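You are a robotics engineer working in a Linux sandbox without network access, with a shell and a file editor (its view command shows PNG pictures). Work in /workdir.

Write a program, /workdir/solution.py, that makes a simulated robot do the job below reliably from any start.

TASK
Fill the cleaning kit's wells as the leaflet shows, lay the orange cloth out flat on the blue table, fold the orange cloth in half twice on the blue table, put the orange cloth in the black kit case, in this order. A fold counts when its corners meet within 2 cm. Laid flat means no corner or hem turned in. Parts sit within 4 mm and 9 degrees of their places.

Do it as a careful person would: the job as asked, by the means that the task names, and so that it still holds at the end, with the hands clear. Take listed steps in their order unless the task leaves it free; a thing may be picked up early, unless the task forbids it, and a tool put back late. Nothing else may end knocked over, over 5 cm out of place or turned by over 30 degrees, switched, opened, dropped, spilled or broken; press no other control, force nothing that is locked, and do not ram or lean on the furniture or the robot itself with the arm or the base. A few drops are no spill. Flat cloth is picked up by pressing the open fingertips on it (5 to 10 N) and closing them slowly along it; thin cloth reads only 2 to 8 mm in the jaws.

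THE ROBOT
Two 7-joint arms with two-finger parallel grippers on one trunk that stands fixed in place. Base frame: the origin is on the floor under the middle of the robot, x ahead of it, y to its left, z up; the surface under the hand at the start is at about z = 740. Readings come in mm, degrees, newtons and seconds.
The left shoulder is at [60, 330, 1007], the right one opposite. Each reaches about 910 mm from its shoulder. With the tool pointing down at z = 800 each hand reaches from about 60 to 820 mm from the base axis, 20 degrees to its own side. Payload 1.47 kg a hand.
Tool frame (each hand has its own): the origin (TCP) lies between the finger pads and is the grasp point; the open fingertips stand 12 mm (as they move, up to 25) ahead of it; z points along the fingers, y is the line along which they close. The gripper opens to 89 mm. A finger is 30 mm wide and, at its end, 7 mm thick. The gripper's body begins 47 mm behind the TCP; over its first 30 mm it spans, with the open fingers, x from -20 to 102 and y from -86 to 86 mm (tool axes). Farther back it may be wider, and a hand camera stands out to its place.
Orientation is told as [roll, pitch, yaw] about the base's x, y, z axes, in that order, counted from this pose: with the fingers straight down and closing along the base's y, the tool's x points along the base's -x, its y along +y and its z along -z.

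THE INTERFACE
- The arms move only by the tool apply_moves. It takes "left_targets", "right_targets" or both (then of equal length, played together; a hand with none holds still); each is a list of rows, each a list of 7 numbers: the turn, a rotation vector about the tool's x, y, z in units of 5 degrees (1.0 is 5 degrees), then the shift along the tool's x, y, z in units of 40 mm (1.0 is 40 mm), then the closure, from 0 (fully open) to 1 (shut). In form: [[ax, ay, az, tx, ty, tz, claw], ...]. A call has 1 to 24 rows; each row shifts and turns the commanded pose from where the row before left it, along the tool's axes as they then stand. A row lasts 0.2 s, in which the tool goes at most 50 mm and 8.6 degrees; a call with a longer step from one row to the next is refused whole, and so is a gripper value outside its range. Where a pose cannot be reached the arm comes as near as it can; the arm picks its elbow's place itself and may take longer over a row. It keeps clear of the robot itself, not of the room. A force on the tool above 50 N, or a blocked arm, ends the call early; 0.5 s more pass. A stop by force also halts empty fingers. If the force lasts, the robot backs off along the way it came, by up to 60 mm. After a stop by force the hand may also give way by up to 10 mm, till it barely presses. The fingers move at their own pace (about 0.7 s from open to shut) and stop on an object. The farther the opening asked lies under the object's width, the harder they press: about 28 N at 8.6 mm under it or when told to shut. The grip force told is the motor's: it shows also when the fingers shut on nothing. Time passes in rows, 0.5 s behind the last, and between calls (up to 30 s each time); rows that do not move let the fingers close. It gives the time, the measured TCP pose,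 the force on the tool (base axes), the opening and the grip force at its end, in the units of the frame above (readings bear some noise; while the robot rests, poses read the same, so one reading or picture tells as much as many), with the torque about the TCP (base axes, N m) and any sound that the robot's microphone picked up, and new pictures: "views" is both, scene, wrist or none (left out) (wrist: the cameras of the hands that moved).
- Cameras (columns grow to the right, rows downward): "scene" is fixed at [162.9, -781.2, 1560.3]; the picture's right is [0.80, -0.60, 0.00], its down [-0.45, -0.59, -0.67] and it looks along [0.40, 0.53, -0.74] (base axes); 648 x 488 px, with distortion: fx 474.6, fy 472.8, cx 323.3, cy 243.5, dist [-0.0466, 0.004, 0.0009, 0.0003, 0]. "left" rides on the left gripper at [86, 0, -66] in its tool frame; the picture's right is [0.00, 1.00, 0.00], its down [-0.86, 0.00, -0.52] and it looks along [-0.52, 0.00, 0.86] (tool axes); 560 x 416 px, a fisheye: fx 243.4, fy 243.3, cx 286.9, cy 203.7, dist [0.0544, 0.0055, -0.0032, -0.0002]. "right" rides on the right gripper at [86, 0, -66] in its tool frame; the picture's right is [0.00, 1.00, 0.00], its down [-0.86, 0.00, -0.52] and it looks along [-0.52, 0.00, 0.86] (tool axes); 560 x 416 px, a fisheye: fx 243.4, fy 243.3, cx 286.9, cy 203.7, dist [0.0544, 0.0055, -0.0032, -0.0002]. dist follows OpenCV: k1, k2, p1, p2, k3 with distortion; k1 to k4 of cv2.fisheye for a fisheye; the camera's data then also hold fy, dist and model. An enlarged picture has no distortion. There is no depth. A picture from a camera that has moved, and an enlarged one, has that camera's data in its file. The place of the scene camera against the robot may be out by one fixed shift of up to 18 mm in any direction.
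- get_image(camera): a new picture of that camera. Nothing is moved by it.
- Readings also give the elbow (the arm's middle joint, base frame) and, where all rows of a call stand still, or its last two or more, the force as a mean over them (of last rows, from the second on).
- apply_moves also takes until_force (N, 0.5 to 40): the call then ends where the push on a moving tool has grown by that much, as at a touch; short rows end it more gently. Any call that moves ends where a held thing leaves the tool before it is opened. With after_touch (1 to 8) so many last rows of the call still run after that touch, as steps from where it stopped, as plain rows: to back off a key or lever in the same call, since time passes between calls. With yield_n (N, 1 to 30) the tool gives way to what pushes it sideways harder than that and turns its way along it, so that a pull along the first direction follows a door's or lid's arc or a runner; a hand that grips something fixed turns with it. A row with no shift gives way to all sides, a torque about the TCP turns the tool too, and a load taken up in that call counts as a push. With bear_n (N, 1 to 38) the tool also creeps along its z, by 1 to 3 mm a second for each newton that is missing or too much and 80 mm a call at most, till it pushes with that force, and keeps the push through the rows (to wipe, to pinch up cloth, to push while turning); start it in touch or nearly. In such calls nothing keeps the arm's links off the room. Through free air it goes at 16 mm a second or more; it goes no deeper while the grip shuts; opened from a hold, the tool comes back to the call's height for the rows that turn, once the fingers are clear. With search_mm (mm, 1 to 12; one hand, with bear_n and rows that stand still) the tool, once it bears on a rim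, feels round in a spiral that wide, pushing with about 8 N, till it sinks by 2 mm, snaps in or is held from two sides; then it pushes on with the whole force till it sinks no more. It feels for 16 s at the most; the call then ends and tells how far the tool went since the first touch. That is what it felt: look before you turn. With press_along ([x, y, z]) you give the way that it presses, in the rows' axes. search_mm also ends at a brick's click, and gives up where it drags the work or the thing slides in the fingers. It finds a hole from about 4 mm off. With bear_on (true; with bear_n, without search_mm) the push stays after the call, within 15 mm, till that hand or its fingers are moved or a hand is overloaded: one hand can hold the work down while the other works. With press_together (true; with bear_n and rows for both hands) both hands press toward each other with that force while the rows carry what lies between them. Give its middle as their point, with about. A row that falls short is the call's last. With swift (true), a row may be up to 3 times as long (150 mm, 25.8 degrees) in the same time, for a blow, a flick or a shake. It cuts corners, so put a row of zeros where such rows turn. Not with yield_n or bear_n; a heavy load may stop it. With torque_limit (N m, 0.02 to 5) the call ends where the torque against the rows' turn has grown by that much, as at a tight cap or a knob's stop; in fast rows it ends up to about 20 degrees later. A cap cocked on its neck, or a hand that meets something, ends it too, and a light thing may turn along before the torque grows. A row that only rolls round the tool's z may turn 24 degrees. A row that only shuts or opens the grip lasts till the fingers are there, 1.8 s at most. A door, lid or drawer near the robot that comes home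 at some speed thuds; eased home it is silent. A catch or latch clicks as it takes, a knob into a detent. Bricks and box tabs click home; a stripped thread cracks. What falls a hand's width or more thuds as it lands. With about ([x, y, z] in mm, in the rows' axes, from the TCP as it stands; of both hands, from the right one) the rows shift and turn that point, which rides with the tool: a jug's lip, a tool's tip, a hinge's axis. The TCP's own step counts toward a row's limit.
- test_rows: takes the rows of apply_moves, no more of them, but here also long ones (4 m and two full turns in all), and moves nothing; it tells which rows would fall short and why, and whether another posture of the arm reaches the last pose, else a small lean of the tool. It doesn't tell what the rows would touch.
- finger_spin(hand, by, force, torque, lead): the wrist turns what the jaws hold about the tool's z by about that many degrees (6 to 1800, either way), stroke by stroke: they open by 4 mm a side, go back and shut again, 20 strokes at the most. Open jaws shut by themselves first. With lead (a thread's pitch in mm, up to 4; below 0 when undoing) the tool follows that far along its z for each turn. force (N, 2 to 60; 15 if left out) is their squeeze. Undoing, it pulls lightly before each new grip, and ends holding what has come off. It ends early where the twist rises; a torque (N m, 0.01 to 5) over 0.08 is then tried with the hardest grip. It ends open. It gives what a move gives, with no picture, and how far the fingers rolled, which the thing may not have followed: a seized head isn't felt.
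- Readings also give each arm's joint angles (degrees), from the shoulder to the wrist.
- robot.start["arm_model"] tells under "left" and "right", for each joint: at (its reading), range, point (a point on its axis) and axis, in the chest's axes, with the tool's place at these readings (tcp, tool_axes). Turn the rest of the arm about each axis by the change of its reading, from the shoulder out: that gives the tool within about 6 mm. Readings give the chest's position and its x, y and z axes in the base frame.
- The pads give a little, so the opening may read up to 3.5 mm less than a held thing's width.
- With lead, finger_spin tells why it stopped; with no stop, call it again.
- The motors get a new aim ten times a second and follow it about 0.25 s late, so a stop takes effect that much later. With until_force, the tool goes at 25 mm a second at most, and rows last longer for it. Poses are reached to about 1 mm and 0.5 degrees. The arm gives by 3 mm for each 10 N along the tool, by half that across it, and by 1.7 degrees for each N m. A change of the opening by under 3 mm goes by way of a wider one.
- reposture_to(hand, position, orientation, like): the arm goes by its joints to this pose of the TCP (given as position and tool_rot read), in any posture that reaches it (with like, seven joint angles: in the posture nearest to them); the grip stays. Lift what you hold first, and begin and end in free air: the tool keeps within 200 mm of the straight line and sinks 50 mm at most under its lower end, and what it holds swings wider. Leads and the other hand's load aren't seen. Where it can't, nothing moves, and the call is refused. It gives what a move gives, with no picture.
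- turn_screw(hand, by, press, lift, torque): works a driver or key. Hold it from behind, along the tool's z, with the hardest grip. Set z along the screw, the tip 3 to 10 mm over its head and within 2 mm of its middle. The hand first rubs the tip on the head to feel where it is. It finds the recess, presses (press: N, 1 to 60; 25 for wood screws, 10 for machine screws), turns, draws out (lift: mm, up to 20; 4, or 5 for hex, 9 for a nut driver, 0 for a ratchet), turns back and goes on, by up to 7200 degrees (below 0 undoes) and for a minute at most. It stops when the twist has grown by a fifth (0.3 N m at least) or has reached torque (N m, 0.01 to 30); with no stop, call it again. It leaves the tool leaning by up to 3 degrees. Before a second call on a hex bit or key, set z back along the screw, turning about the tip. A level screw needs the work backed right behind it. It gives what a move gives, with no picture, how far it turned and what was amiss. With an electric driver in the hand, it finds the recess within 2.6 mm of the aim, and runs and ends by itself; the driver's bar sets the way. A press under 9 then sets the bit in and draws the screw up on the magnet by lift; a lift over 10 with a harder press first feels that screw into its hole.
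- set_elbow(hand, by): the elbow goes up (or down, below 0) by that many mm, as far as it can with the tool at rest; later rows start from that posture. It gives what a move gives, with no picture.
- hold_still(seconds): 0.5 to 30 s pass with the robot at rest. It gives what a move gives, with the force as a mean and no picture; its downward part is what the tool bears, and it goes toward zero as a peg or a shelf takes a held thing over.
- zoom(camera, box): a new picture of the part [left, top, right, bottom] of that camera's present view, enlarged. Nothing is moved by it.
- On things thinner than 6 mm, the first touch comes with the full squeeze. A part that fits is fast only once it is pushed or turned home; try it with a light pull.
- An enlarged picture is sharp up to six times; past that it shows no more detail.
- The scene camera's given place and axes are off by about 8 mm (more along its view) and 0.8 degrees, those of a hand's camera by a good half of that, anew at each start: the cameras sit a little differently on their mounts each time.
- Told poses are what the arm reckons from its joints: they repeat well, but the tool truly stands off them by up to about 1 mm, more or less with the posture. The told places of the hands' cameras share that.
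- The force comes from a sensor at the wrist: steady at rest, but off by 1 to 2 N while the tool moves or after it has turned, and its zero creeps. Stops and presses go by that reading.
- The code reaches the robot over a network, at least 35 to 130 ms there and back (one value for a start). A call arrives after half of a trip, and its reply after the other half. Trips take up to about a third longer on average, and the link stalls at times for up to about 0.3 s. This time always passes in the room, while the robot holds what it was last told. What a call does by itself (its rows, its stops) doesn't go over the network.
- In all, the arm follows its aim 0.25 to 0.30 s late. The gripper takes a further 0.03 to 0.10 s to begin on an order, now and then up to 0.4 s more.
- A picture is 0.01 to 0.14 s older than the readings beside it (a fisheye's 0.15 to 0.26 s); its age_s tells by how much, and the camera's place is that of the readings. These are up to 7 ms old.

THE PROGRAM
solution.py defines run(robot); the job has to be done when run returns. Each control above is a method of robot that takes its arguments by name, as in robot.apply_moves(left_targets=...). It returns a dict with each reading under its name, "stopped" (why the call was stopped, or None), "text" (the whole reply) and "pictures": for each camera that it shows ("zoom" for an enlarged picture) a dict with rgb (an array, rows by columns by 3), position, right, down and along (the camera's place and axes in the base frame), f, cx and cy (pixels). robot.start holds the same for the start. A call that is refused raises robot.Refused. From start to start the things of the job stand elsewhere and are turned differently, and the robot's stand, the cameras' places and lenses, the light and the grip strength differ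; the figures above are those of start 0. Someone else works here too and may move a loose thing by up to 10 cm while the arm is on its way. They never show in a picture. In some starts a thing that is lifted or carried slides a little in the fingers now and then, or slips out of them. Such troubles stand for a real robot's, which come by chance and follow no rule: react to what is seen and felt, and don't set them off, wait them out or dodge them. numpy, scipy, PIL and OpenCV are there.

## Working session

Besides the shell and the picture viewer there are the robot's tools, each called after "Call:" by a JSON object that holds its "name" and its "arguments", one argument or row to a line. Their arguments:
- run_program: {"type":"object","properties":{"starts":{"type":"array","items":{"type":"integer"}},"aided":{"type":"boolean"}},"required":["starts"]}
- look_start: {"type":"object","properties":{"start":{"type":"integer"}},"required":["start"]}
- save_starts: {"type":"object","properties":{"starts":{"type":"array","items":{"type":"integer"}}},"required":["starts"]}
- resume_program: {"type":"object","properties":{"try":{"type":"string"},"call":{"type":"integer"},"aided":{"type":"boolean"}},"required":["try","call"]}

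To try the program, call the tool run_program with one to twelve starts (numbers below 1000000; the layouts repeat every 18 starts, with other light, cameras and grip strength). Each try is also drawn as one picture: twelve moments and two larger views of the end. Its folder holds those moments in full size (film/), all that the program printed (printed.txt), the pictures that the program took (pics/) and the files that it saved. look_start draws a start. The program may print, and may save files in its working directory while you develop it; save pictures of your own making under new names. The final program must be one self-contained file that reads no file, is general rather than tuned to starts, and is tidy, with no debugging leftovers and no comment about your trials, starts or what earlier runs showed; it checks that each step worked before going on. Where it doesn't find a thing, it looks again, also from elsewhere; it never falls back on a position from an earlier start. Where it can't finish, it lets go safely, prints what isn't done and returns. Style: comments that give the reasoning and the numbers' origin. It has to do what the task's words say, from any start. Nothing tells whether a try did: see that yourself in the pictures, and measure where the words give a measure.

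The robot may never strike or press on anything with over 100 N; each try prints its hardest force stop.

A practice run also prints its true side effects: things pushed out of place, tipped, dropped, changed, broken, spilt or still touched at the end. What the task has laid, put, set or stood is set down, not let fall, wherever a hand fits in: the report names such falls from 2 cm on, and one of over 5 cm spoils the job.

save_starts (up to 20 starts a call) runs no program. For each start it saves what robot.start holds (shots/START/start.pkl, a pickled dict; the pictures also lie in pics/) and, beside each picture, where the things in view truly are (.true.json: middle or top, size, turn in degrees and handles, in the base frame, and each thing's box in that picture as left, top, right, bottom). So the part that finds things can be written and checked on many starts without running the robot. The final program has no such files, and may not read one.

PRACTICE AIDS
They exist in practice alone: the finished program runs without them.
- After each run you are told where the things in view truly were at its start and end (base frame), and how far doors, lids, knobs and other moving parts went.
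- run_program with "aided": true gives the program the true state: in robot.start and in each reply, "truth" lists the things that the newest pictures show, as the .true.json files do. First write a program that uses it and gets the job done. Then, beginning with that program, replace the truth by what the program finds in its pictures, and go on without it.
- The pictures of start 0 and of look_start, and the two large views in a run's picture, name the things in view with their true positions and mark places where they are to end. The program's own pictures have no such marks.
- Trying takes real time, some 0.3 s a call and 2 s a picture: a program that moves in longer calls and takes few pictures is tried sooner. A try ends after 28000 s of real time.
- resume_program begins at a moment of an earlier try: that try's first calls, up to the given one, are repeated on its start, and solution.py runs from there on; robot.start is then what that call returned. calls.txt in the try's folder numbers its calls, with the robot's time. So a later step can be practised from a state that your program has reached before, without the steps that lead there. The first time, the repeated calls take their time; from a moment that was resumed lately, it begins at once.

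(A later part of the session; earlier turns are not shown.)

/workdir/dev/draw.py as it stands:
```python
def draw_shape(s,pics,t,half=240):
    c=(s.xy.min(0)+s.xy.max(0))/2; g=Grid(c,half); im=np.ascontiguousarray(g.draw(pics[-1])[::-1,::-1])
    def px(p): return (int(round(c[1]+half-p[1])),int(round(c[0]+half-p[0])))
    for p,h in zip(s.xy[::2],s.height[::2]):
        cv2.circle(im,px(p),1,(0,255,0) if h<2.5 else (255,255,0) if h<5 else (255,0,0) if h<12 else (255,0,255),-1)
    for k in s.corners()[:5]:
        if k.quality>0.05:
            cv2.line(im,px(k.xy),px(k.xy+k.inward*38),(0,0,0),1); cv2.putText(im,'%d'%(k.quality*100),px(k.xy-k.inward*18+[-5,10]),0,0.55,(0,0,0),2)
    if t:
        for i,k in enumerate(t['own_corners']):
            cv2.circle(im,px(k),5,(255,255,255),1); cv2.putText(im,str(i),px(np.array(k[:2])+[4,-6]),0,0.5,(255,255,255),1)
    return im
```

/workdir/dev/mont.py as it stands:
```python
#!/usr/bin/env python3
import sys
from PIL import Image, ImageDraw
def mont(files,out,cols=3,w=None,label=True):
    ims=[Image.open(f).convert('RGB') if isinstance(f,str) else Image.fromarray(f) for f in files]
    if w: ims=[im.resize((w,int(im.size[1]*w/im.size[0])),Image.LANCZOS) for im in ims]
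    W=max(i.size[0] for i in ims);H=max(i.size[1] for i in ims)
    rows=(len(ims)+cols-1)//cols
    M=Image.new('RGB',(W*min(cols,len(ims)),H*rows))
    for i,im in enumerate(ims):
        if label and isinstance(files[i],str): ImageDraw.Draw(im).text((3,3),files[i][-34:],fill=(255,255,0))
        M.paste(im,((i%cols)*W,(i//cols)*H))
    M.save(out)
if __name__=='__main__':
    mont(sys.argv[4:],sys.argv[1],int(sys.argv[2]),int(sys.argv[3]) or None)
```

```bash
cd /workdir && cat src/p5_run.py && cat build.sh && ls dev
```

```text
# --------------------------------------------------------------------------------- the job

def do_job(arms, to_do):
    """Works through the list and strikes off what is done."""
    eyes = Eyes(arms)
    pics = eyes.calibrate()
    table = Table(pics['left'] + pics['right'])
    kit = Kit(arms, eyes, table)
    kit.fill()
    del to_do[0]
    sightings = [found[0] for found in (cloth_in(pic, table.grid) for pic in pics['left']) if found]
    cloth = Cloth(arms, eyes, table, kit.case, np.mean(sightings, 0) if sightings else None)
    cloth_steps = to_do[:]
    for attempt in range(3):  # a fold that fails its check is shaken out and made anew
        to_do[:] = cloth_steps
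        shape = cloth.lay_flat(folded=attempt > 0)
        del to_do[0]
        try:
            shape = cloth.fold(cloth.fold(shape, NEAR), RIGHT, (4, 3))
            del to_do[0]
            kit.fill()  # finds the case again and checks the wells
            cloth.case = kit.case
            cloth.stow(shape)
            del to_do[0]
            return
        except Setback as setback:
            print(f'{to_do[0]}: {setback}')
            cloth.drop()


def run(robot):
    to_do = ["filling the kit's wells", 'laying the cloth flat', 'folding the cloth', 'putting the cloth in the case']
    arms = Arms(robot)
    try:
        do_job(arms, to_do)
    except (Setback, robot.Refused) as reason:
        print(f'giving up: {reason}')
    for hand in HANDS:
        with suppress(Setback, robot.Refused):
            arms.set_down(hand)
            arms.park(hand)
    print('not done: ' + '; '.join(to_do) if to_do else 'all done')
#!/bin/bash
cd /workdir; cat src/p[1-5]_*.py > dev/sol.py
if [ "$1" = final ]; then cp dev/sol.py solution.py; else cat dev/sol.py $1 dev/shim.py > solution.py; fi
python3 -m py_compile solution.py; python3 -m pyflakes dev/sol.py 2>/dev/null; wc -l dev/sol.py
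B
C
F
F2
G
L
O
O2
S
T
W
W2
__pycache__
_e.py
base.py
calib.py
cam.py
counter
dbg.py
draw.py
e1.py
e2.py
e3.py
e4.py
e5.py
e6.py
e7.py
ed.py
exp.py
ik.py
limit
mont.py
mounts022.pkl
queue
shim.py
sol.py
t1.py
t10.py
t2.py
t3.py
t4.py
t5.py
t6.py
t7.py
t8.py
t9.py
tip.py
watch.py
x.py
```

```bash
cd /workdir && sed -n 296,396p src/p4_cloth.py
```

```text
    def back_out(self, hand):
        """Open the hand, draw it back along its fingers and park it."""
        arms = self.arms
        arms.grip({hand: max(arms.opening[hand], self.GAP)})
        if arms.tcp(hand)[2] < TABLE_Z + 100:
            arms.feel({hand: arms.pose(hand) - [*70 * arms.axes(hand)[:, 2], 0, 0, 0]}, step=15)
        arms.park(hand)

    # ---- laying flat

    def lay_flat(self, folded):
        """Look, make the move that suits what is seen, and so on till the cloth lies flat."""
        done = ['hem'] * 4 if folded else ['']  # a doubled hem looks like a single one
        for _ in range(24):
            shape = self.look()
            lacks, share = shape.lacks(), shape.area / SIDE ** 2
            hem = max(shape.hems(), key=lambda h: h.score * bell(h.swing(), 280), default=None)
            try:
                if self.case.distance(shape.middle) < 60:
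                    done.append('fetch')
                    self.fetch(shape)
                elif shape.xy[:, 0].min() < self.edge + 5 and done[-1] != 'back':
                    done.append('back')
                    self.draw_back(shape)
                elif share > 0.9 and done[-1] != 'smooth' and 8 < lacks.max() < 35:
                    done.append('smooth')
                    self.smooth(shape)
                elif shape.is_flat():
                    return shape
                elif not hem or hem.score < 0.12 or share < 0.3 or done.count('hem') > 3 or done[-2:] == ['turn'] * 2:
                    done = ['one']
                    self.lay_by_one(shape)
                elif self.can_pull(hem):
                    done.append('hem')
                    self.lay_by_hem(hem, shape)
                else:
                    done.append('turn')
                    self.push(shape.middle, self.place + (60, -20), -hem.swing())
            except Setback as setback:
                print(f'laying the cloth flat: {setback}')
                self.drop()
        raise Setback('the cloth does not lie flat')

    def fetch(self, shape):
        """Bring the cloth back from the case."""
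        def from_walls(xy):
            in_tray = TRAY_HALF - abs(turned(xy - self.case.point(TRAY_MIDDLE), -self.case.yaw)).max()
            return max(in_tray, self.case.distance(xy))

        self.arms.park('left')
        self.pluck('right', max((spot.xy for spot in shape.inner_spots()), key=from_walls), 180)
        self.carry({'right': self.arms.shifted('right', z=390)}, step=25)
        self.drop()

    def draw_back(self, shape):
        """Draw the cloth from the table's edge by its far part."""
        xy = shape.middle + (0.55 * (shape.xy[:, 0].max() - shape.middle[0]), 0)
        self.push(xy, xy + (self.edge + 55 - shape.xy[:, 0].min(), 0), 0)
        self.where = self.where + shape.middle - xy

    def smooth(self, shape):
        """Stroke out the tips that stand up or lie turned over.

        The inner finger pins the cloth; a lean of 4 lets the outer one skim it as the jaws open.
        """
        arms, hand = self.arms, 'left'
        for corner, lack in zip(shape.quad(), shape.lacks()):
            if 8 < lack < 35:
                outward, gap = unit(corner - shape.middle), max(2 * lack + 15, 52)
                yaw = closing_along(hand, corner, outward)
                start, end = (by_tips(hand, corner - outward * (gap - g / 2), 12 + g * 0.035, yaw, 4 * outward, g)
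                              for g in (6, gap))
                force = self.press({hand: start}, 6, 6)
                arms.feel({hand: arms.pose(hand) + end - start}, step=2, gaps={hand: gap}, bear_n=force)
                arms.grip({hand: gap})
                arms.move({hand: arms.shifted(hand, z=50)}, step=20)

    def press(self, poses, gap, force):
        """Bear on the cloth from poses that are 12 over it. Gives the force to keep asking for."""
        arms = self.arms
        arms.travel({hand: q + [0, 0, 28, 0, 0, 0] for hand, q in poses.items()}, gaps=dict.fromkeys(poses, gap))
        arms.move(poses, step=10)
        return arms.bear(poses, force)

    def lay_by_one(self, shape):
        """Hang the cloth from near one corner and draw it over the table's edge.

        That lays the opposite corner open, with half of each of its hems at the least.
        """
        arms, hand = self.arms, 'left'

        def merit(spot):
            lean = by_tips(hand, spot.xy, 0, 180)[4:]  # a lean lifts one finger off the cloth
            return spot.quality * bell(norm(lean), 6) * self.has_room(spot.xy)

        spot = max(shape.inner_spots(), key=merit)
        if not merit(spot):
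            raise Setback('no part of the cloth can be pinched')
        self.pluck(hand, spot.xy, closing_along(hand, spot.xy, spot.inward))
        path = [by_tips(hand, (self.edge + x, self.place[1] + 10), z, ABREAST[hand], (lean, 0))
                for x, z, lean in ((170, 410, 0), (-12, 410, -15), (-12, 280, -15), (250, 110, 0), (400, 30, 0))]
```

```bash
cd /workdir && cat src/p1_base.py
```

```text
"""Fill the cleaning kit, lay the orange cloth flat, fold it twice and put it in the case.

All seeing is done with the two wrist cameras, which are first calibrated on the grain of
the table. Lengths are in mm and angles in degrees, in the base frame.
"""
from collections import namedtuple
from contextlib import suppress
from itertools import combinations, permutations

import cv2
import numpy as np
from scipy.ndimage import gaussian_filter1d, map_coordinates
from scipy.optimize import least_squares
from scipy.spatial.transform import Rotation as Rot

HANDS = ('left', 'right')
OTHER = {'left': 'right', 'right': 'left'}
SIDEWAYS = {'left': 1.0, 'right': -1.0}
ABREAST = {'left': 270.0, 'right': 90.0}  # yaws that close along x, with the cameras facing apart
TABLE_Z = 740.0
MAX_GAP = 89.0
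UP = np.array([0.0, 0.0, 1.0])
DOWN = np.diag([-1.0, 1.0, -1.0])  # the tool's axes at roll = pitch = yaw = 0
SHOULDER = {'left': np.array([60.0, 330.0, 1007.0]), 'right': np.array([60.0, -330.0, 1007.0])}


class Setback(Exception):
    """A step did not go as planned; the caller looks again or gives up."""


# ---------------------------------------------------------------------------- geometry

def norm(v):
    return np.linalg.norm(v, axis=-1)


def unit(v):
    v = np.asarray(v, float)
    return v / np.maximum(norm(v), 1e-9)[..., None]


def heading(v):
    return float(np.degrees(np.arctan2(v[1], v[0])))


def direction(angle):
    return np.stack([np.cos(np.radians(angle)), np.sin(np.radians(angle))], -1)


def left_of(v):
    return np.stack([-v[..., 1], v[..., 0]], -1)


def cross(a, b):
    return np.sum(left_of(a) * b, -1)


def turned(v, angle):
    return np.asarray(v, float) @ direction(np.array([angle, angle + 90.0]))


def wrap(angle, period=360.0):
    return (angle + period / 2) % period - period / 2


def at(xy, z):
    """The point or points xy at the height z."""
    xy = np.asarray(xy, float)[..., :2]
    return np.concatenate([xy, np.full(xy.shape[:-1] + (1,), z)], -1)


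def square(centre, half, z=TABLE_Z):
    return at([np.add(centre[:2], (i, j)) for i in (-half, 0, half) for j in (-half, 0, half)], z)


def pose(point, yaw, lean=(0.0, 0.0)):
    """A tool pose [x, y, z, yaw, lean x, lean y].

    The yaw is not wrapped, so that it also tells how the last joint is wound. The fingers
    close along the heading yaw + 90 and point off the vertical toward the lean.
    """
    return np.array([*point[:3], yaw, *lean], float)


def lean_matrix(lean):
    return Rot.from_rotvec([lean[1], -lean[0], 0.0], degrees=True).as_matrix()


def tool_axes(q):
    return lean_matrix(q[4:]) @ Rot.from_euler('z', q[3], degrees=True).as_matrix() @ DOWN


def tip_length(gap):
    """How far the fingertips stand ahead of the TCP, as measured by touching the table."""
    return float(np.interp(gap, [0, 15, 30, 50, 70, 89], [24.6, 25.2, 25.2, 22.9, 18.8, 12.3]))


def mid_yaw(hand, point):
    """The yaw at which the last joint is in the middle of its range of 175 either way."""
    return 180.0 + heading(point[:2] - SHOULDER[hand][:2])


def closing_along(hand, xy, way):
    """Of the two yaws that close the jaws along that way, the one that winds the wrist less."""
    middle = mid_yaw(hand, xy)
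    return middle + wrap(heading(way) + 90 - middle, 180)


def stretch(hand, q):
    """Shoulder to wrist. By the arm model the wrist lies 247 behind the TCP and 76 aside."""
    z = tool_axes(q)[:, 2]
    v = q[:3] - 247.0 * z - SHOULDER[hand]
    return float(np.hypot(v @ z, norm(v - (v @ z) * z) - 76.0))


def within_reach(hand, q):
    """The pose, leant away from the shoulder till the arm is 25 short of its full 649."""
    q = np.array(q, float)
    for _ in range(45):
        if stretch(hand, q) > 624.0:
            q[4:] += unit(q[:2] - SHOULDER[hand][:2])
    return q


def by_tips(hand, xy, height, yaw, lean=(0.0, 0.0), gap=0.0):
    """The pose within reach that puts the point between the fingertips at that height over xy."""
    tips = at(xy, TABLE_Z + height)
    q = pose(tips, yaw, lean)
    for _ in range(2):
        q = within_reach(hand, q)
        q[:3] = tips - tool_axes(q)[:, 2] * tip_length(gap)
    return q


# -------------------------------------------------------------------------------- arms

class Arms:
    """Moves the hands through poses in the base frame and keeps the newest readings."""

    def __init__(self, robot):
        self.robot = robot
        self.state = dict(robot.hold_still(seconds=0.5))
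        self.opening = {hand: self.gap(hand) for hand in HANDS}

    def gap(self, hand):
        return self.state[hand + '_finger_gap']

    def force(self, hand):
        return np.array(self.state[hand + '_ft_force'], float)

    def tcp(self, hand):
        return np.array(self.state[hand + '_position'], float)

    def tips(self, hand):
        return self.tcp(hand) + self.axes(hand)[:, 2] * tip_length(self.gap(hand))

    def axes(self, hand):
        return Rot.from_euler('xyz', self.state[hand + '_tool_rot'], degrees=True).as_matrix() @ DOWN

    def pose(self, hand):
        point, axes = self.tcp(hand), self.axes(hand)
        lean = unit(axes[:2, 2]) * np.degrees(np.arccos(np.clip(-axes[2, 2], -1, 1)))
        yaw = heading((lean_matrix(lean).T @ axes @ DOWN)[:, 0])
        last_joint = self.state[hand + '_joint angles'][6]
        wound = mid_yaw(hand, point) + (last_joint if hand == 'left' else -last_joint)
        return pose(point, wound + wrap(yaw - wound), lean)

    def rows(self, paths, step, turn, gaps):
        """Rows of at most `step` mm and `turn` degrees that keep the hands in time."""
        dense = {hand: [self.pose(hand)] for hand in paths}
        for goals in zip(*(np.atleast_2d(path) for path in paths.values())):
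            ways = [within_reach(hand, goal) - dense[hand][-1] for hand, goal in zip(paths, goals)]
            count = max(max(norm(w[:3]) / step, (abs(w[3]) + norm(w[4:])) / turn) for w in ways)
            shares = np.linspace(0, 1, max(int(np.ceil(count)), 1) + 1)[1:]
            for hand, way in zip(paths, ways):
                dense[hand] += list(dense[hand][-1] + np.outer(shares, way))
        rows = {hand: [] for hand in paths}
        for hand, poses in dense.items():
            openings = np.linspace(self.opening[hand], gaps.get(hand, self.opening[hand]), len(poses))
            for a, b, gap in zip(poses, poses[1:], openings[1:]):
                back = tool_axes(a).T
                spin = Rot.from_matrix(back @ tool_axes(b)).as_rotvec(degrees=True)
                rows[hand].append([*spin / 5, *back @ (b[:3] - a[:3]) / 40, self.claw(gap)])
        return rows

    @staticmethod
    def claw(gap):
        return np.clip(1 - gap / MAX_GAP, 0, 1)

    def play(self, rows, **options):
        """Send the rows, 24 to a call. Gives the reason if they were cut short."""
        for first in range(0, len(next(iter(rows.values()))), 24):
            chunk = {hand: np.array(r[first:first + 24], float) for hand, r in rows.items()}
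            targets = {hand + '_targets': r.tolist() for hand, r in chunk.items()}
            self.state.update(self.robot.apply_moves(**targets, **options))
            self.opening.update({hand: (1 - r[-1, 6]) * MAX_GAP for hand, r in chunk.items()})
            if self.state['stopped']:
                break
        return self.state['stopped']

    def feel(self, paths, step=45.0, turn=8.0, gaps=None, **options):
        """A move that may well be stopped, as by a touch."""
        return self.play(self.rows(paths, step, turn, gaps or {}), **options)

    def move(self, paths, **options):
        """A move that has to arrive."""
        stopped = self.feel(paths, **options)
        if stopped:
            raise Setback(stopped)
        for hand, path in paths.items():
            if norm(self.tcp(hand) - np.atleast_2d(path)[-1, :3]) > 12:
                raise Setback(f'the {hand} hand fell short of its goal')

    def shifted(self, hand, xy=(0.0, 0.0), z=0.0):
        return self.pose(hand) + [xy[0], xy[1], z, 0, 0, 0]

    def grip(self, gaps, rows=1, **options):
        """Set the openings with the hands at rest."""
        ramps = {hand: np.linspace(self.opening[hand], gap, rows + 1)[1:] for hand, gap in gaps.items()}
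        still = {hand: [[0] * 6 + [self.claw(g)] for g in ramp] for hand, ramp in ramps.items()}
        return self.play(still, **options)

    def bear(self, hands, force):
        """Creep out of free air till the fingers press with that force.

        Gives what to ask for to keep it up: the sensor's zero creeps by up to 3 N.
        """
        def pushes():
            return np.array([-self.axes(hand)[:, 2] @ self.force(hand) for hand in hands])

        free = pushes()
        asked = float(max(force + free.max(), 1))
        for _ in range(4):
            self.grip({hand: self.opening[hand] for hand in hands}, rows=8, bear_n=asked)
            if min(pushes() - free) > 0.7 * force:
                break
        return asked

    def travel(self, goals, height=TABLE_Z + 135, **options):
        """Up, across and down. At 135 the fingertips pass 20 over the tallest part."""
        paths = {}
        for hand, goal in goals.items():
            paths[hand] = np.array([self.pose(hand), goal, goal])
            paths[hand][:2, 2] = np.maximum(paths[hand][:2, 2], height)
        self.move(paths, **options)

    def set_down(self, hand):
        """Lower whatever the hand still holds till it bears, and let go."""
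        if self.opening[hand] < 1 < self.gap(hand):
            self.feel({hand: self.shifted(hand, z=TABLE_Z + 40 - self.tcp(hand)[2])}, step=5, until_force=5)
            self.grip({hand: self.gap(hand) + 30})

    def park(self, hand):
        """Take the hand out of the other one's way and view."""
        goal = pose([400, SIDEWAYS[hand] * 480 + 100, 1020], ABREAST[hand])
        if norm(self.tcp(hand) - goal[:3]) > 20:
            try:
                self.travel({hand: goal})
            except Setback:
                self.reposture(hand, goal)
            self.straighten(hand)

    def straighten(self, hand):
        """Over many moves the upper arm rolls, till the elbow hangs down to the table; undo that."""
        if abs(self.state[hand + '_joint angles'][2]) > 30:
            with suppress(self.robot.Refused):
                self.reposture(hand, self.pose(hand))

    def reposture(self, hand, q, like=None):
        """Go to a pose by the joints; by default in the plain elbow-up posture, which reaches the whole table."""
        sign, middle = -SIDEWAYS[hand], mid_yaw(hand, q)
        like = like or [sign * (middle - 180), -10, 0, 120, 0, 70, sign * float(middle - q[3])]
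        angles = Rot.from_matrix(tool_axes(q) @ DOWN).as_euler('xyz', degrees=True)
        self.state.update(self.robot.reposture_to(
            hand=hand, position=q[:3].tolist(), orientation=angles.tolist(), like=like))
```

```bash
cd /workdir && dev/W2 stow '046/*'; dev/O2 '046/*'; cat dev/W2 dev/O2; cat dev/watch.py
```

```text
046/0 sl:11 sl:12 sl:11 sl:11 ta:13 tag3.9:12 tag3.9:12 ca:11 ca:13 ca:15 ca:15 ca:15 wi:31 wi:32 end [[1, -1, 1], [-31, -6, 2], [-9, -3, 5]]
046/10 sl:10 sl:10 ta:10 tag4.4:10 ca:11 ca:12 ca:12 ca:11 ca:12 wi:10 wi:10 end [[8, 0, 1], [9, -1, 3], [1, -3, 4]]
046/12 sl:16 sl:14 ta:8 tag4.4:7 ca:8 ca:11 ca:11 ca:12 ca:12 wi:10 wi:10 end [[8, 2, 1], [2, -1, 2], [1, -2, 7]]
046/14 sl:16 sl:14 ta:12 tag5.7:12 tag4.4:12 ca:11 ca:13 ca:14 ca:15 ca:14 wi:15 wi:12 end [[-2, 3, 2], [10, 6, 3], [6, 3, 4]]
046/15 sl:14 sl:13 sl:11 sl:11 ta:9 tag4.4:9 ca:12 ca:11 ca:12 ca:14 ca:13 wi:14 wi:13 end [[5, 1, 1], [13, 2, 2], [4, -2, 10]]
046/17 sl:17 sl:18 sl:17 sl:18 ta:18 tag3.2:18 ca:19 ca:23 ca:266 ca:237 ca:254 wi:250 wi:263 end [[-206, 87, 0], [-203, 85, 1], [9, -64, 11]]
046/3 sl:19 sl:16 ta:10 tag4.4:7 ca:6 ca:8 ca:10 ca:10 ca:10 wi:11 wi:8 end [[5, 4, 1], [1, 2, 1], [1, 3, 7]]
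046/4 sl:18 sl:17 sl:18 sl:17 ta:16 tag6.0:12 tag6.0:12 ca:11 ca:13 ca:16 ca:15 ca:15 wi:13 wi:9 end [[4, 0, 2], [7, 6, 2], [4, 6, 4]]
046/7 sl:17 sl:18 sl:8 sl:8 ta:8 tag5.5:9 tag4.3:9 ca:9 ca:12 ca:13 ca:13 ca:11 wi:10 wi:14 end [[3, 3, 1], [9, 2, 2], [6, -2, 13]]
046/8 sl:16 sl:17 sl:17 sl:17 ta:19 tag5.2:17 ca:17 ca:21 ca:24 ca:30 ca:27 wi:29 wi:28 end [[0, -5, 2], [14, -6, 3], [27, -4, 4]]
046/0  -11,0 -6,3 -5,5 -12,6 | -5,5,21 -1,5,21 -2,4,19 -11,4,20 | -4,7,31 1,7,33 2,6,31 -9,3,29 g3.9
046/10  -19,-4 -15,1 -13,4 -20,4 | -15,4,20 -11,5,21 -9,6,24 -18,4,23 | -14,6,30 -9,5,31 -7,6,34 -16,3,32 g4.4
046/12  -15,-5 -18,3 -18,5 -12,5 | -13,5,18 -15,4,19 -17,3,18 -10,4,19 | -11,7,29 -12,5,30 -14,2,29 -7,4,30 g4.4
046/14  -12,1 -10,2 -20,5 -18,7 | -8,5,19 -7,4,19 -17,3,21 -16,3,20 | -6,7,29 -5,6,30 -16,4,29 -15,3,27 g5.7
046/15  -13,-4 -7,4 -11,6 -10,5 | -10,4,19 -4,4,20 -10,3,19 -7,3,19 | -8,6,29 -1,7,33 -7,3,30 -4,5,31 g4.4
046/17  -13,1 -1,4 -13,4 2,6 | -14,1,9 0,0,5 -14,1,11 2,2,11 | -11,2,26 3,2,23 -10,1,26 6,4,28 g3.2
046/3  -13,-6 -16,3 -15,5 -18,5 | -12,6,21 -14,4,21 -13,4,21 -16,4,21 | -9,7,31 -12,4,29 -10,3,30 -13,2,29 g4.4
046/4  -10,3 -12,3 -10,4 -14,5 | -4,5,20 -8,5,20 -8,2,18 -13,2,18 | -2,7,31 -5,6,30 -6,3,27 -9,0,26 g6.0
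046/7  -9,0 -9,1 -15,1 -13,4 | -6,4,18 -6,3,18 -13,3,21 -12,4,21 | -4,6,25 -3,4,27 -11,3,28 -11,4,27 g5.5
046/8  -13,3 -6,5 -13,5 -1,5 | -13,1,13 0,2,14 -12,1,15 2,2,15 | -10,-1,22 2,5,26 -10,1,25 5,5,28 g5.2
#!/usr/bin/env python3
# largest corner distance through a step: W2 step globs
import sys,glob,re,numpy as np
for d in sorted(sum([glob.glob('/workdir/runs/'+g.replace('/','_start')) for g in sys.argv[2:]],[])):
    on=0;out=[]
    for l in open(d+'/log.txt'):
        w=l.split()
        if l.startswith('STEP') and w[1]!='slide':
            if on and out: break
            on=w[1]==sys.argv[1]
        m=re.search(r'\|orange \((\[.*?\])',l)
        if on and m:
            K=np.reshape(eval(m.group(1)),(4,3)); D=np.linalg.norm(K[:,None]-K,axis=2).max()
            n=w[2].split('>')[-1][:2]; g=re.findall(r' g([\d.]+)',l)
            if n in('ta','ca','wi','sl','st','la'): out.append(n+('g'+g[-1] if g and float(g[-1])<20 and n=='ta' else '')+':%.0f'%D)
            last=K
    if out: print(d[14:].replace('_start','/'),' '.join(out),'end',(last[np.argsort(last[:,2])]-last[last[:,2].argmin()])[1:].tolist())
#!/usr/bin/env python3
# open-corner takes: corners before (x-edge, y rel, z), after lifting, after closing
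import sys,glob,re,numpy as np
for d in sorted(sum([glob.glob('/workdir/runs/'+g.replace('/','_start')) for g in sys.argv[1:]],[])):
    edge=[330, 280, 330, 330, 280, 330, 330, 280, 230, 230, 230, 230, 380, 330, 330, 280, 280, 280][int(d.split('start')[-1].split('_')[0])%18]
    on=0;K=None;out=[];v=''
    for l in open(d+'/log.txt'):
        w=l.split()
        if l.startswith('VARIANT'): v=l[8:].strip()
        if l.startswith('STEP') and w[1]!='slide': on=w[1]=='stow'
        m=re.search(r'\|orange \((\[.*?\])',l)
        if m:
            N=np.reshape(eval(m.group(1)),(4,3))
            if on and w[2].endswith('>take'):
                if not out: K0=K; o=np.argsort(K1[:,2]); out.append(' '.join('%d,%d'%(k[0]-edge,k[2]-740) for k in K[o]))
                g=float(re.findall(r' g([\d.]+)',l)[-1])
                out.append(' '.join('%d,%d,%d'%(n[0]-edge,n[1]-k[1],n[2]-740) for n,k in zip(N[o],K0[o]))+(f' g{g}' if g<20 else ''))
                if g<20: break
            K=N
            if not on: K1=N
    if out: print(d[14:].replace('_start','/'),v,' | '.join(out))
def _w(r,s):
    _log('SURVEY case',_f(s.case.xy,1),round(s.case.yaw,1),{p.name[:4]:_f(m) for p,m in s.marks.items()},[int(s.seated(p)) for p in PARTS])
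_watch(Kit,'survey',_w)
def _w(r,s,part,xy):
    if not r: return
    t=_TRUTH.get(part.name); _log('TOP',part.name,_f(r[0],1),round(r[1],1),t and (_f(r[0]-t['centre'][:2],1),round(wrap(r[1]-t['yaw'],180),1)))
_watch(Kit,'top',_w); _watch(Kit,'flank',_w)
def _w(r,s): _log('CAL',{h:(_f(s.mount[h],2),_f(s.gain[h],2)) for h in HANDS}); _keep('cal',(s.mount,s.gain))
_watch(Eyes,'calibrate',_w)
_sys.path.insert(0,'/workdir/dev')
exec(open('/workdir/dev/draw.py').read(),globals())
def _w(r,s,pics,grid):
    t=_TRUTH.get('orange cloth'); _keep('shape',(pics,grid.xy[len(grid.xy)//2,len(grid.xy)//2].copy(),len(grid.xy)//2,t))
    _snap('shape',draw_shape(s,pics,t))
    K=np.array(t['own_corners'])[:,:2] if t else np.zeros((4,2)); q=s.quad()
    _log('SHAPE area %.3f'%(s.area/SIDE**2),t and t['lies_open'],'corners',[(_f(c.xy),round(c.quality,2).item(),int(norm(K-c.xy).argmin()),int(norm(K-c.xy).min())) for c in s.corners()[:5]],'sides',_f(norm(q-np.roll(q,1,0))),'lack',_f([-s.depth(c) for c in q]),'K',t and _f(t['own_corners']))
_watch(Shape,'__init__',_w)
def _w(r,s,*a): _log('PLACE',s.place,s.edge); _keep('ctx',(s.eyes.mount,s.eyes.gain,s.table.free,tuple(s.case)))
_watch(Cloth,'__init__',_w)

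_watch(globals(),'near_edge',lambda r,p,g,e:_log('EDGE %.1f'%r))
def _pre(name):
    fn=getattr(Cloth,name)
    def wrapped(*a,**k): _log('STEP',name if name!='fold' else 'fold_once' if a[1].area>6e4 else 'fold_again',_CALL[0]); return fn(*a,**k)
    setattr(Cloth,name,wrapped)
for _n in ('lay_by_one','lay_by_hem','smooth','lay_by_edge','fold','slide','stow','fetch','draw_back'):
    if hasattr(Cloth,_n): _pre(_n)
_watch(Cloth,'take',lambda r,*a:r or _log('NOTE retake'))
def _w(r,s,cam,p):
    if cam=='scene': _snap('scene',r['rgb']); _keep('scene',(r,p.mean(0)))
_watch(Eyes,'zoom',_w)
_watch(Cloth,'take_at_edge',lambda r,*a:_log('DRAWN',_f(r[1],1)))
```

```bash
cd /workdir && ls runs/046_start0/my | tail -8; grep -n "STEP" runs/046_start0/log.txt | tail -5; tail -22 runs/046_start0/log.txt | cut -c1-330
```

```text
299_shape.jpg
299_shape.pkl
304_scene.jpg
304_scene.pkl
309_scene.jpg
309_scene.pkl
322_shape.jpg
322_shape.pkl
201:STEP slide 222
212:STEP slide 233
249:STEP stow 274
251:STEP slide 275
263:STEP slide 287
302 608.8 get_ready>lean_right>reposture  r[346, 83, 949][-45, 0, -180] g88.9 F[0, 0, 0] J[23, -7, 26, 138, 73, 32, -10, 1304]  
303 610.8 take_at_edge>get_ready>travel  r[306, 214, 826][-45, 0, -180] g88.9 F[0, -1, 0] J[33, 30, 37, 116, 102, 4, -42, 1241]  
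305 615.4 stow>take_at_edge>take  r[313, 262, 771][-45, 0, 180] g88.9 F[0, 0, 0] J[41, 44, 32, 101, 111, 0, -53, 1187]   |orange ([329, 213, 761, 325, 214, 761, 319, 221, 760, 328, 217, 759], 0.26)
306 620.8 stow>take_at_edge>take  r[315, 224, 764][-46, 0, 180] g3.9 F[0, 0, 3] J[40, 39, 28, 109, 119, 8, -61, 1206]   |orange ([331, 215, 773, 326, 216, 771, 321, 220, 769, 332, 219, 771], 0.26)
307 621.6 stow>take_at_edge>take  r[314, 222, 763][-46, 0, 180] g3.9 F[0, 1, 4] J[40, 39, 28, 109, 119, 8, -61, 1206]   |orange ([331, 214, 772, 326, 215, 770, 321, 219, 769, 332, 217, 771], 0.26)
308 622.5 take_at_edge>take>grip  r[314, 222, 763][-46, 0, 180] g3.9 F[0, 1, 4] J[40, 39, 28, 109, 119, 8, -61, 1206]  
DRAWN [[0.0, 0.0], [1.4, -0.4]]
310 627.4 do_job>stow>carry  r[425, 334, 992][0, -44, 90] g3.6 F[0, 0, -1] J[58, 35, -1, 80, 44, 34, 117, 1218]   |orange ([424, 313, 989, 423, 319, 992, 425, 323, 991, 425, 314, 985], 0.07)
311 632.9 do_job>stow>carry  r[555, -157, 1003][-2, -32, -169] g3.1 F[0, 0, 0] J[16, 46, 0, 44, 5, 122, 8, 1174]   |orange ([578, -152, 1005, 572, -154, 1007, 566, -154, 1005, 578, -151, 1000], 0.07)
312 635.1 do_job>stow>carry  r[570, -264, 997][3, -42, -136] g3.1 F[1, 0, -1] J[18, 42, 0, 55, -22, 119, -32, 1188]   |orange ([587, -246, 994, 583, -250, 998, 578, -256, 997, 586, -246, 990], 0.08)
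313 640.5 do_job>stow>carry  r[462, -172, 834][39, -23, -171] g3.1 F[0, 0, -1] J[38, 30, -3, 103, -24, 85, 28, 1234]   |orange ([484, -159, 836, 477, -162, 838, 471, -166, 836, 484, -161, 831], 0.2)
314 642.8 do_job>stow>carry  r[425, -146, 775][45, -3, -179] g3.1 F[1, -1, 0] J[47, 31, -5, 114, -30, 72, 59, 1231]   |orange ([448, -135, 784, 438, -136, 784, 434, -140, 780, 449, -137, 780], 0.24)
315 644.8 do_job>stow>withdraw  r[425, -157, 787][45, -3, -179] g39.5 F[0, 0, 0] J[46, 28, -5, 116, -30, 73, 58, 1240]   |orange ([452, -113, 758, 447, -119, 775, 442, -128, 781, 451, -113, 756], 0.26)
316 647.6 do_job>stow>withdraw  r[426, -122, 867][45, -3, -179] g39.5 F[1, 0, 0] J[49, 23, -3, 108, -28, 85, 54, 1255]   |orange ([451, -113, 747, 441, -115, 751, 419, -118, 748, 450, -112, 746], 0.27)
317 650.0 look>views>travel  r[418, -118, 986][0, 13, 180] g88.9 F[0, 0, 0] J[43, -19, -8, 136, -13, 52, 42, 1301]  
319 652.0 look>views>travel  r[316, -206, 972][0, 27, -180] g88.9 F[1, 0, 0] J[39, -61, -3, 168, -23, 53, 48, 1194]  
321 654.7 look>views>travel  r[418, -295, 986][0, 13, 180] g88.9 F[1, 0, 0] J[38, -37, -27, 146, -23, 56, 24, 1270]  
EDGE 330.6
SHAPE area 0.259 0.27 corners [([400, -254], 0.51, 2, 137), ([417, -120], 0.15, 2, 2), ([583, -145], 0.14, 0, 136), ([550, -280], 0.07, 0, 194)] sides [146, 165, 149, 151] lack [6, 12, 0, 6] K [451, -113, 747, 441, -115, 751, 419, -118, 748, 450, -112, 746]
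323 658.8 park>travel  r[401, -380, 1020][0, 0, 90] g88.9 F[0, 0, 0] J[16, -28, -20, 133, -10, 74, 91, 1289]  
PRINT all done
END
```

```bash
cd /workdir && for s in 0 8 17 5; do ls runs/046_start$s/my/*_shape.jpg | tr '\n' ' ' | sed 's#runs/046_start[0-9]*/my/##g'; echo; grep STEP runs/046_start$s/log.txt | grep -v slide | tr '\n' ' '; echo; done; cat dev/tip.py; cat dev/shim.py
```

```text
098_shape.jpg 114_shape.jpg 126_shape.jpg 151_shape.jpg 163_shape.jpg 187_shape.jpg 200_shape.jpg 222_shape.jpg 233_shape.jpg 245_shape.jpg 267_shape.jpg 287_shape.jpg 299_shape.jpg 322_shape.jpg 
STEP lay_by_one 98 STEP lay_by_hem 126 STEP lay_by_hem 163 STEP fold_once 187 STEP fold_again 222 STEP stow 274 
100_shape.jpg 116_shape.jpg 134_shape.jpg 145_shape.jpg 171_shape.jpg 183_shape.jpg 204_shape.jpg 215_shape.jpg 236_shape.jpg 255_shape.jpg 266_shape.jpg 287_shape.jpg 
STEP lay_by_one 100 STEP lay_by_hem 116 STEP draw_back 134 STEP lay_by_hem 145 STEP fold_once 171 STEP fold_again 204 STEP stow 243 
098_shape.jpg 114_shape.jpg 127_shape.jpg 153_shape.jpg 165_shape.jpg 184_shape.jpg 195_shape.jpg 217_shape.jpg 237_shape.jpg 248_shape.jpg 269_shape.jpg 279_shape.jpg 300_shape.jpg 316_shape.jpg 334_shape.jpg 345_shape.jpg 369_shape.jpg 380_shape.jpg 405_shape.jpg 417_shape.jpg 437_shape.jpg 448_shape.jpg 
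STEP lay_by_one 98 STEP lay_by_hem 127 STEP fold_once 153 STEP fold_again 184 STEP stow 225 STEP fetch 279 STEP lay_by_one 300 STEP lay_by_hem 316 STEP draw_back 334 STEP lay_by_hem 345 STEP lay_by_hem 380 STEP fold_once 405 STEP fold_again 437 
099_shape.jpg 116_shape.jpg 134_shape.jpg 151_shape.jpg 163_shape.jpg 187_shape.jpg 198_shape.jpg 223_shape.jpg 235_shape.jpg 255_shape.jpg 266_shape.jpg 278_shape.jpg 300_shape.jpg 309_shape.jpg 326_shape.jpg 351_shape.jpg 367_shape.jpg 382_shape.jpg 394_shape.jpg 417_shape.jpg 429_shape.jpg 454_shape.jpg 
STEP lay_by_one 99 STEP lay_by_one 116 STEP lay_by_hem 134 STEP draw_back 151 STEP lay_by_hem 163 STEP lay_by_hem 198 STEP fold_once 223 STEP fold_again 255 STEP lay_by_one 309 STEP lay_by_hem 326 STEP lay_by_one 351 STEP lay_by_one 367 STEP lay_by_hem 394 STEP lay_by_hem 429 STEP draw_back 454 
# tip.py run:call:cornerindex ... -> close-ups of quad corners from the three views
import sys,pickle; sys.path.insert(0,'dev')
from sol import *
rows=[]
for a in sys.argv[1:]:
    run,call,i=a.split(':'); pics,c,half,t=pickle.load(open(f'runs/{run.replace("/","_start")}/my/{int(call):03d}_shape.pkl','rb'))
    s=Shape(pics,Grid(c,half)); q=s.quad()[int(i)]; g=Grid(q+unit(s.middle-q)*25,45,0.45); row=[]
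    for p in pics:
        im=np.ascontiguousarray(g.draw(p)[::-1,::-1]); f=im.astype(float); im=np.clip(f+2.0*(cv2.GaussianBlur(f,(0,0),1.5)-cv2.GaussianBlur(f,(0,0),12)),0,255).astype(np.uint8)
        px=lambda xy:tuple(int(v) for v in (len(g.xy)-1-(np.array(xy[:2])-g.origin)/g.cell)[::-1])
        cv2.circle(im,px(q),3,(0,255,0),1)
        if t:
            for k in t['own_corners']: cv2.circle(im,px(on_plane(p,project(p,k),740)),3,(255,255,255),1)
        row.append(im)
    cv2.putText(row[0],a,(2,12),0,.45,(0,0,0),1); rows.append(np.hstack(row))
if len(rows)%2: rows.append(rows[-1]*0)
cv2.imwrite('pics/a.png',np.vstack([np.hstack(rows[i:i+2]) for i in range(0,len(rows),2)])[...,::-1])


# ---- development shim (not part of the final file)
import os as _os, pickle as _pickle, sys as _sys, time as _time, traceback as _tb, builtins as _bi
_LOG=None; _N=[0]; _TRUTH={}; _CALL=[0]
def _log(*a):
    global _LOG
    _LOG=_LOG or open('log.txt','a'); _bi.print(*a,file=_LOG,flush=True)
def print(*a): _log('PRINT',*a)
def _f(v,n=0): return np.round(np.asarray(v,float),n).tolist() if n else [int(round(x)) for x in np.ravel(v)]
def _keep(name,obj):
    _os.makedirs('my',exist_ok=True); _pickle.dump(obj,open(f'my/{_CALL[0]:03d}_{name}.pkl','wb'))
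def _snap(name,rgb):
    _os.makedirs('my',exist_ok=True); cv2.imwrite(f'my/{_CALL[0]:03d}_{name}.jpg',np.ascontiguousarray(rgb[...,::-1]))
class _Spy:
    def __init__(s,r): s._r=r; s.start=r.start; s.Refused=r.Refused
    def __getattr__(s,name):
        fn=getattr(s._r,name)
        def call(**k):
            who='>'.join([f.name for f in _tb.extract_stack()[:-1] if f.filename.endswith('solution.py') and f.name not in('run','play','feel','move','call','wrapped','<module>','<lambda>','go','<listcomp>')][-3:])
            if _CALL[0]>int(open('/workdir/dev/limit').read()): raise RuntimeError('LIMIT')
            try: r=fn(**k)
            except Exception as e: _log('REFUSED',who,name,e); raise
            _CALL[0]+=1
            t=''
            for x in r.get('truth',[]):
                if 'centre' not in x: continue
                v=(_f(x['own_corners']),x.get('lies_open')) if 'own_corners' in x else (_f(x['centre']),x.get('yaw'),x.get('tilt'))
                old=_TRUTH.get(x['name']); _TRUTH[x['name']]=dict(x,v=v,call=_CALL[0])
                if old and old['v']!=v: t+=f" |{x['name'][:6]} {v}"
            if 'left_position' in r:
                hs=[h for h in HANDS if h+'_targets' in k or k.get('hand')==h]
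                o={a:b for a,b in k.items() if a in('until_force','bear_n','search_mm')}
                ex=[l.replace('the force on the tool changed by as much as was asked','touch').split('; the comm')[0][:260] for l in r['text'].split('\n') if l and not l.startswith(('left_','right_','left joints','right joints','chest','clock','truth'))]
                _log(_CALL[0],r['clock'],who,o or '',*[f"{h[0]}{_f(r[h+'_position'])}{_f(r[h+'_tool_rot'])} g{r[h+'_finger_gap']} F{_f(r[h+'_ft_force'])}"+(str(r[h+'_torque']) if 'insert' in who else '')+f" J{_f(r[h+'_joint angles']+[r[h+'_elbow'][2]])}" for h in hs],ex or '',t)
            elif t: _log(_CALL[0],who,t)
            return r
        return call
def _watch(owner,name,after):
    fn=owner[name] if isinstance(owner,dict) else getattr(owner,name)
    def wrapped(*a,**k):
        r=fn(*a,**k)
        try: after(r,*a,**k)
        except Exception: _log('WATCH',_tb.format_exc())
        return r
    if isinstance(owner,dict): owner[name]=wrapped
    else: setattr(owner,name,wrapped)
_run=run
def run(robot):
    exec(open('/workdir/dev/watch.py').read(),globals())
    try: _run(_Spy(robot))
    except Exception: _log("CRASH",_tb.format_exc()[-700:].replace("\n"," ¦ "))
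    _log('END')
```

```bash
cd /workdir && python3 dev/mont.py pics/a.png 1 1100 runs/046_start0/my/322_shape.jpg runs/046_start8/my/287_shape.jpg runs/046_start5/my/300_shape.jpg; ls runs/046_start0 runs/046_start0/film
```

```text
runs/046_start0:
calls.txt
film
film.png
log.txt
my
pics
printed.txt
solution.py

runs/046_start0/film:
00_0s.png
01_22s.png
02_57s.png
03_82s.png
04_109s.png
05_140s.png
06_201s.png
07_259s.png
08_323s.png
09_408s.png
10_562s.png
11_659s.png
```

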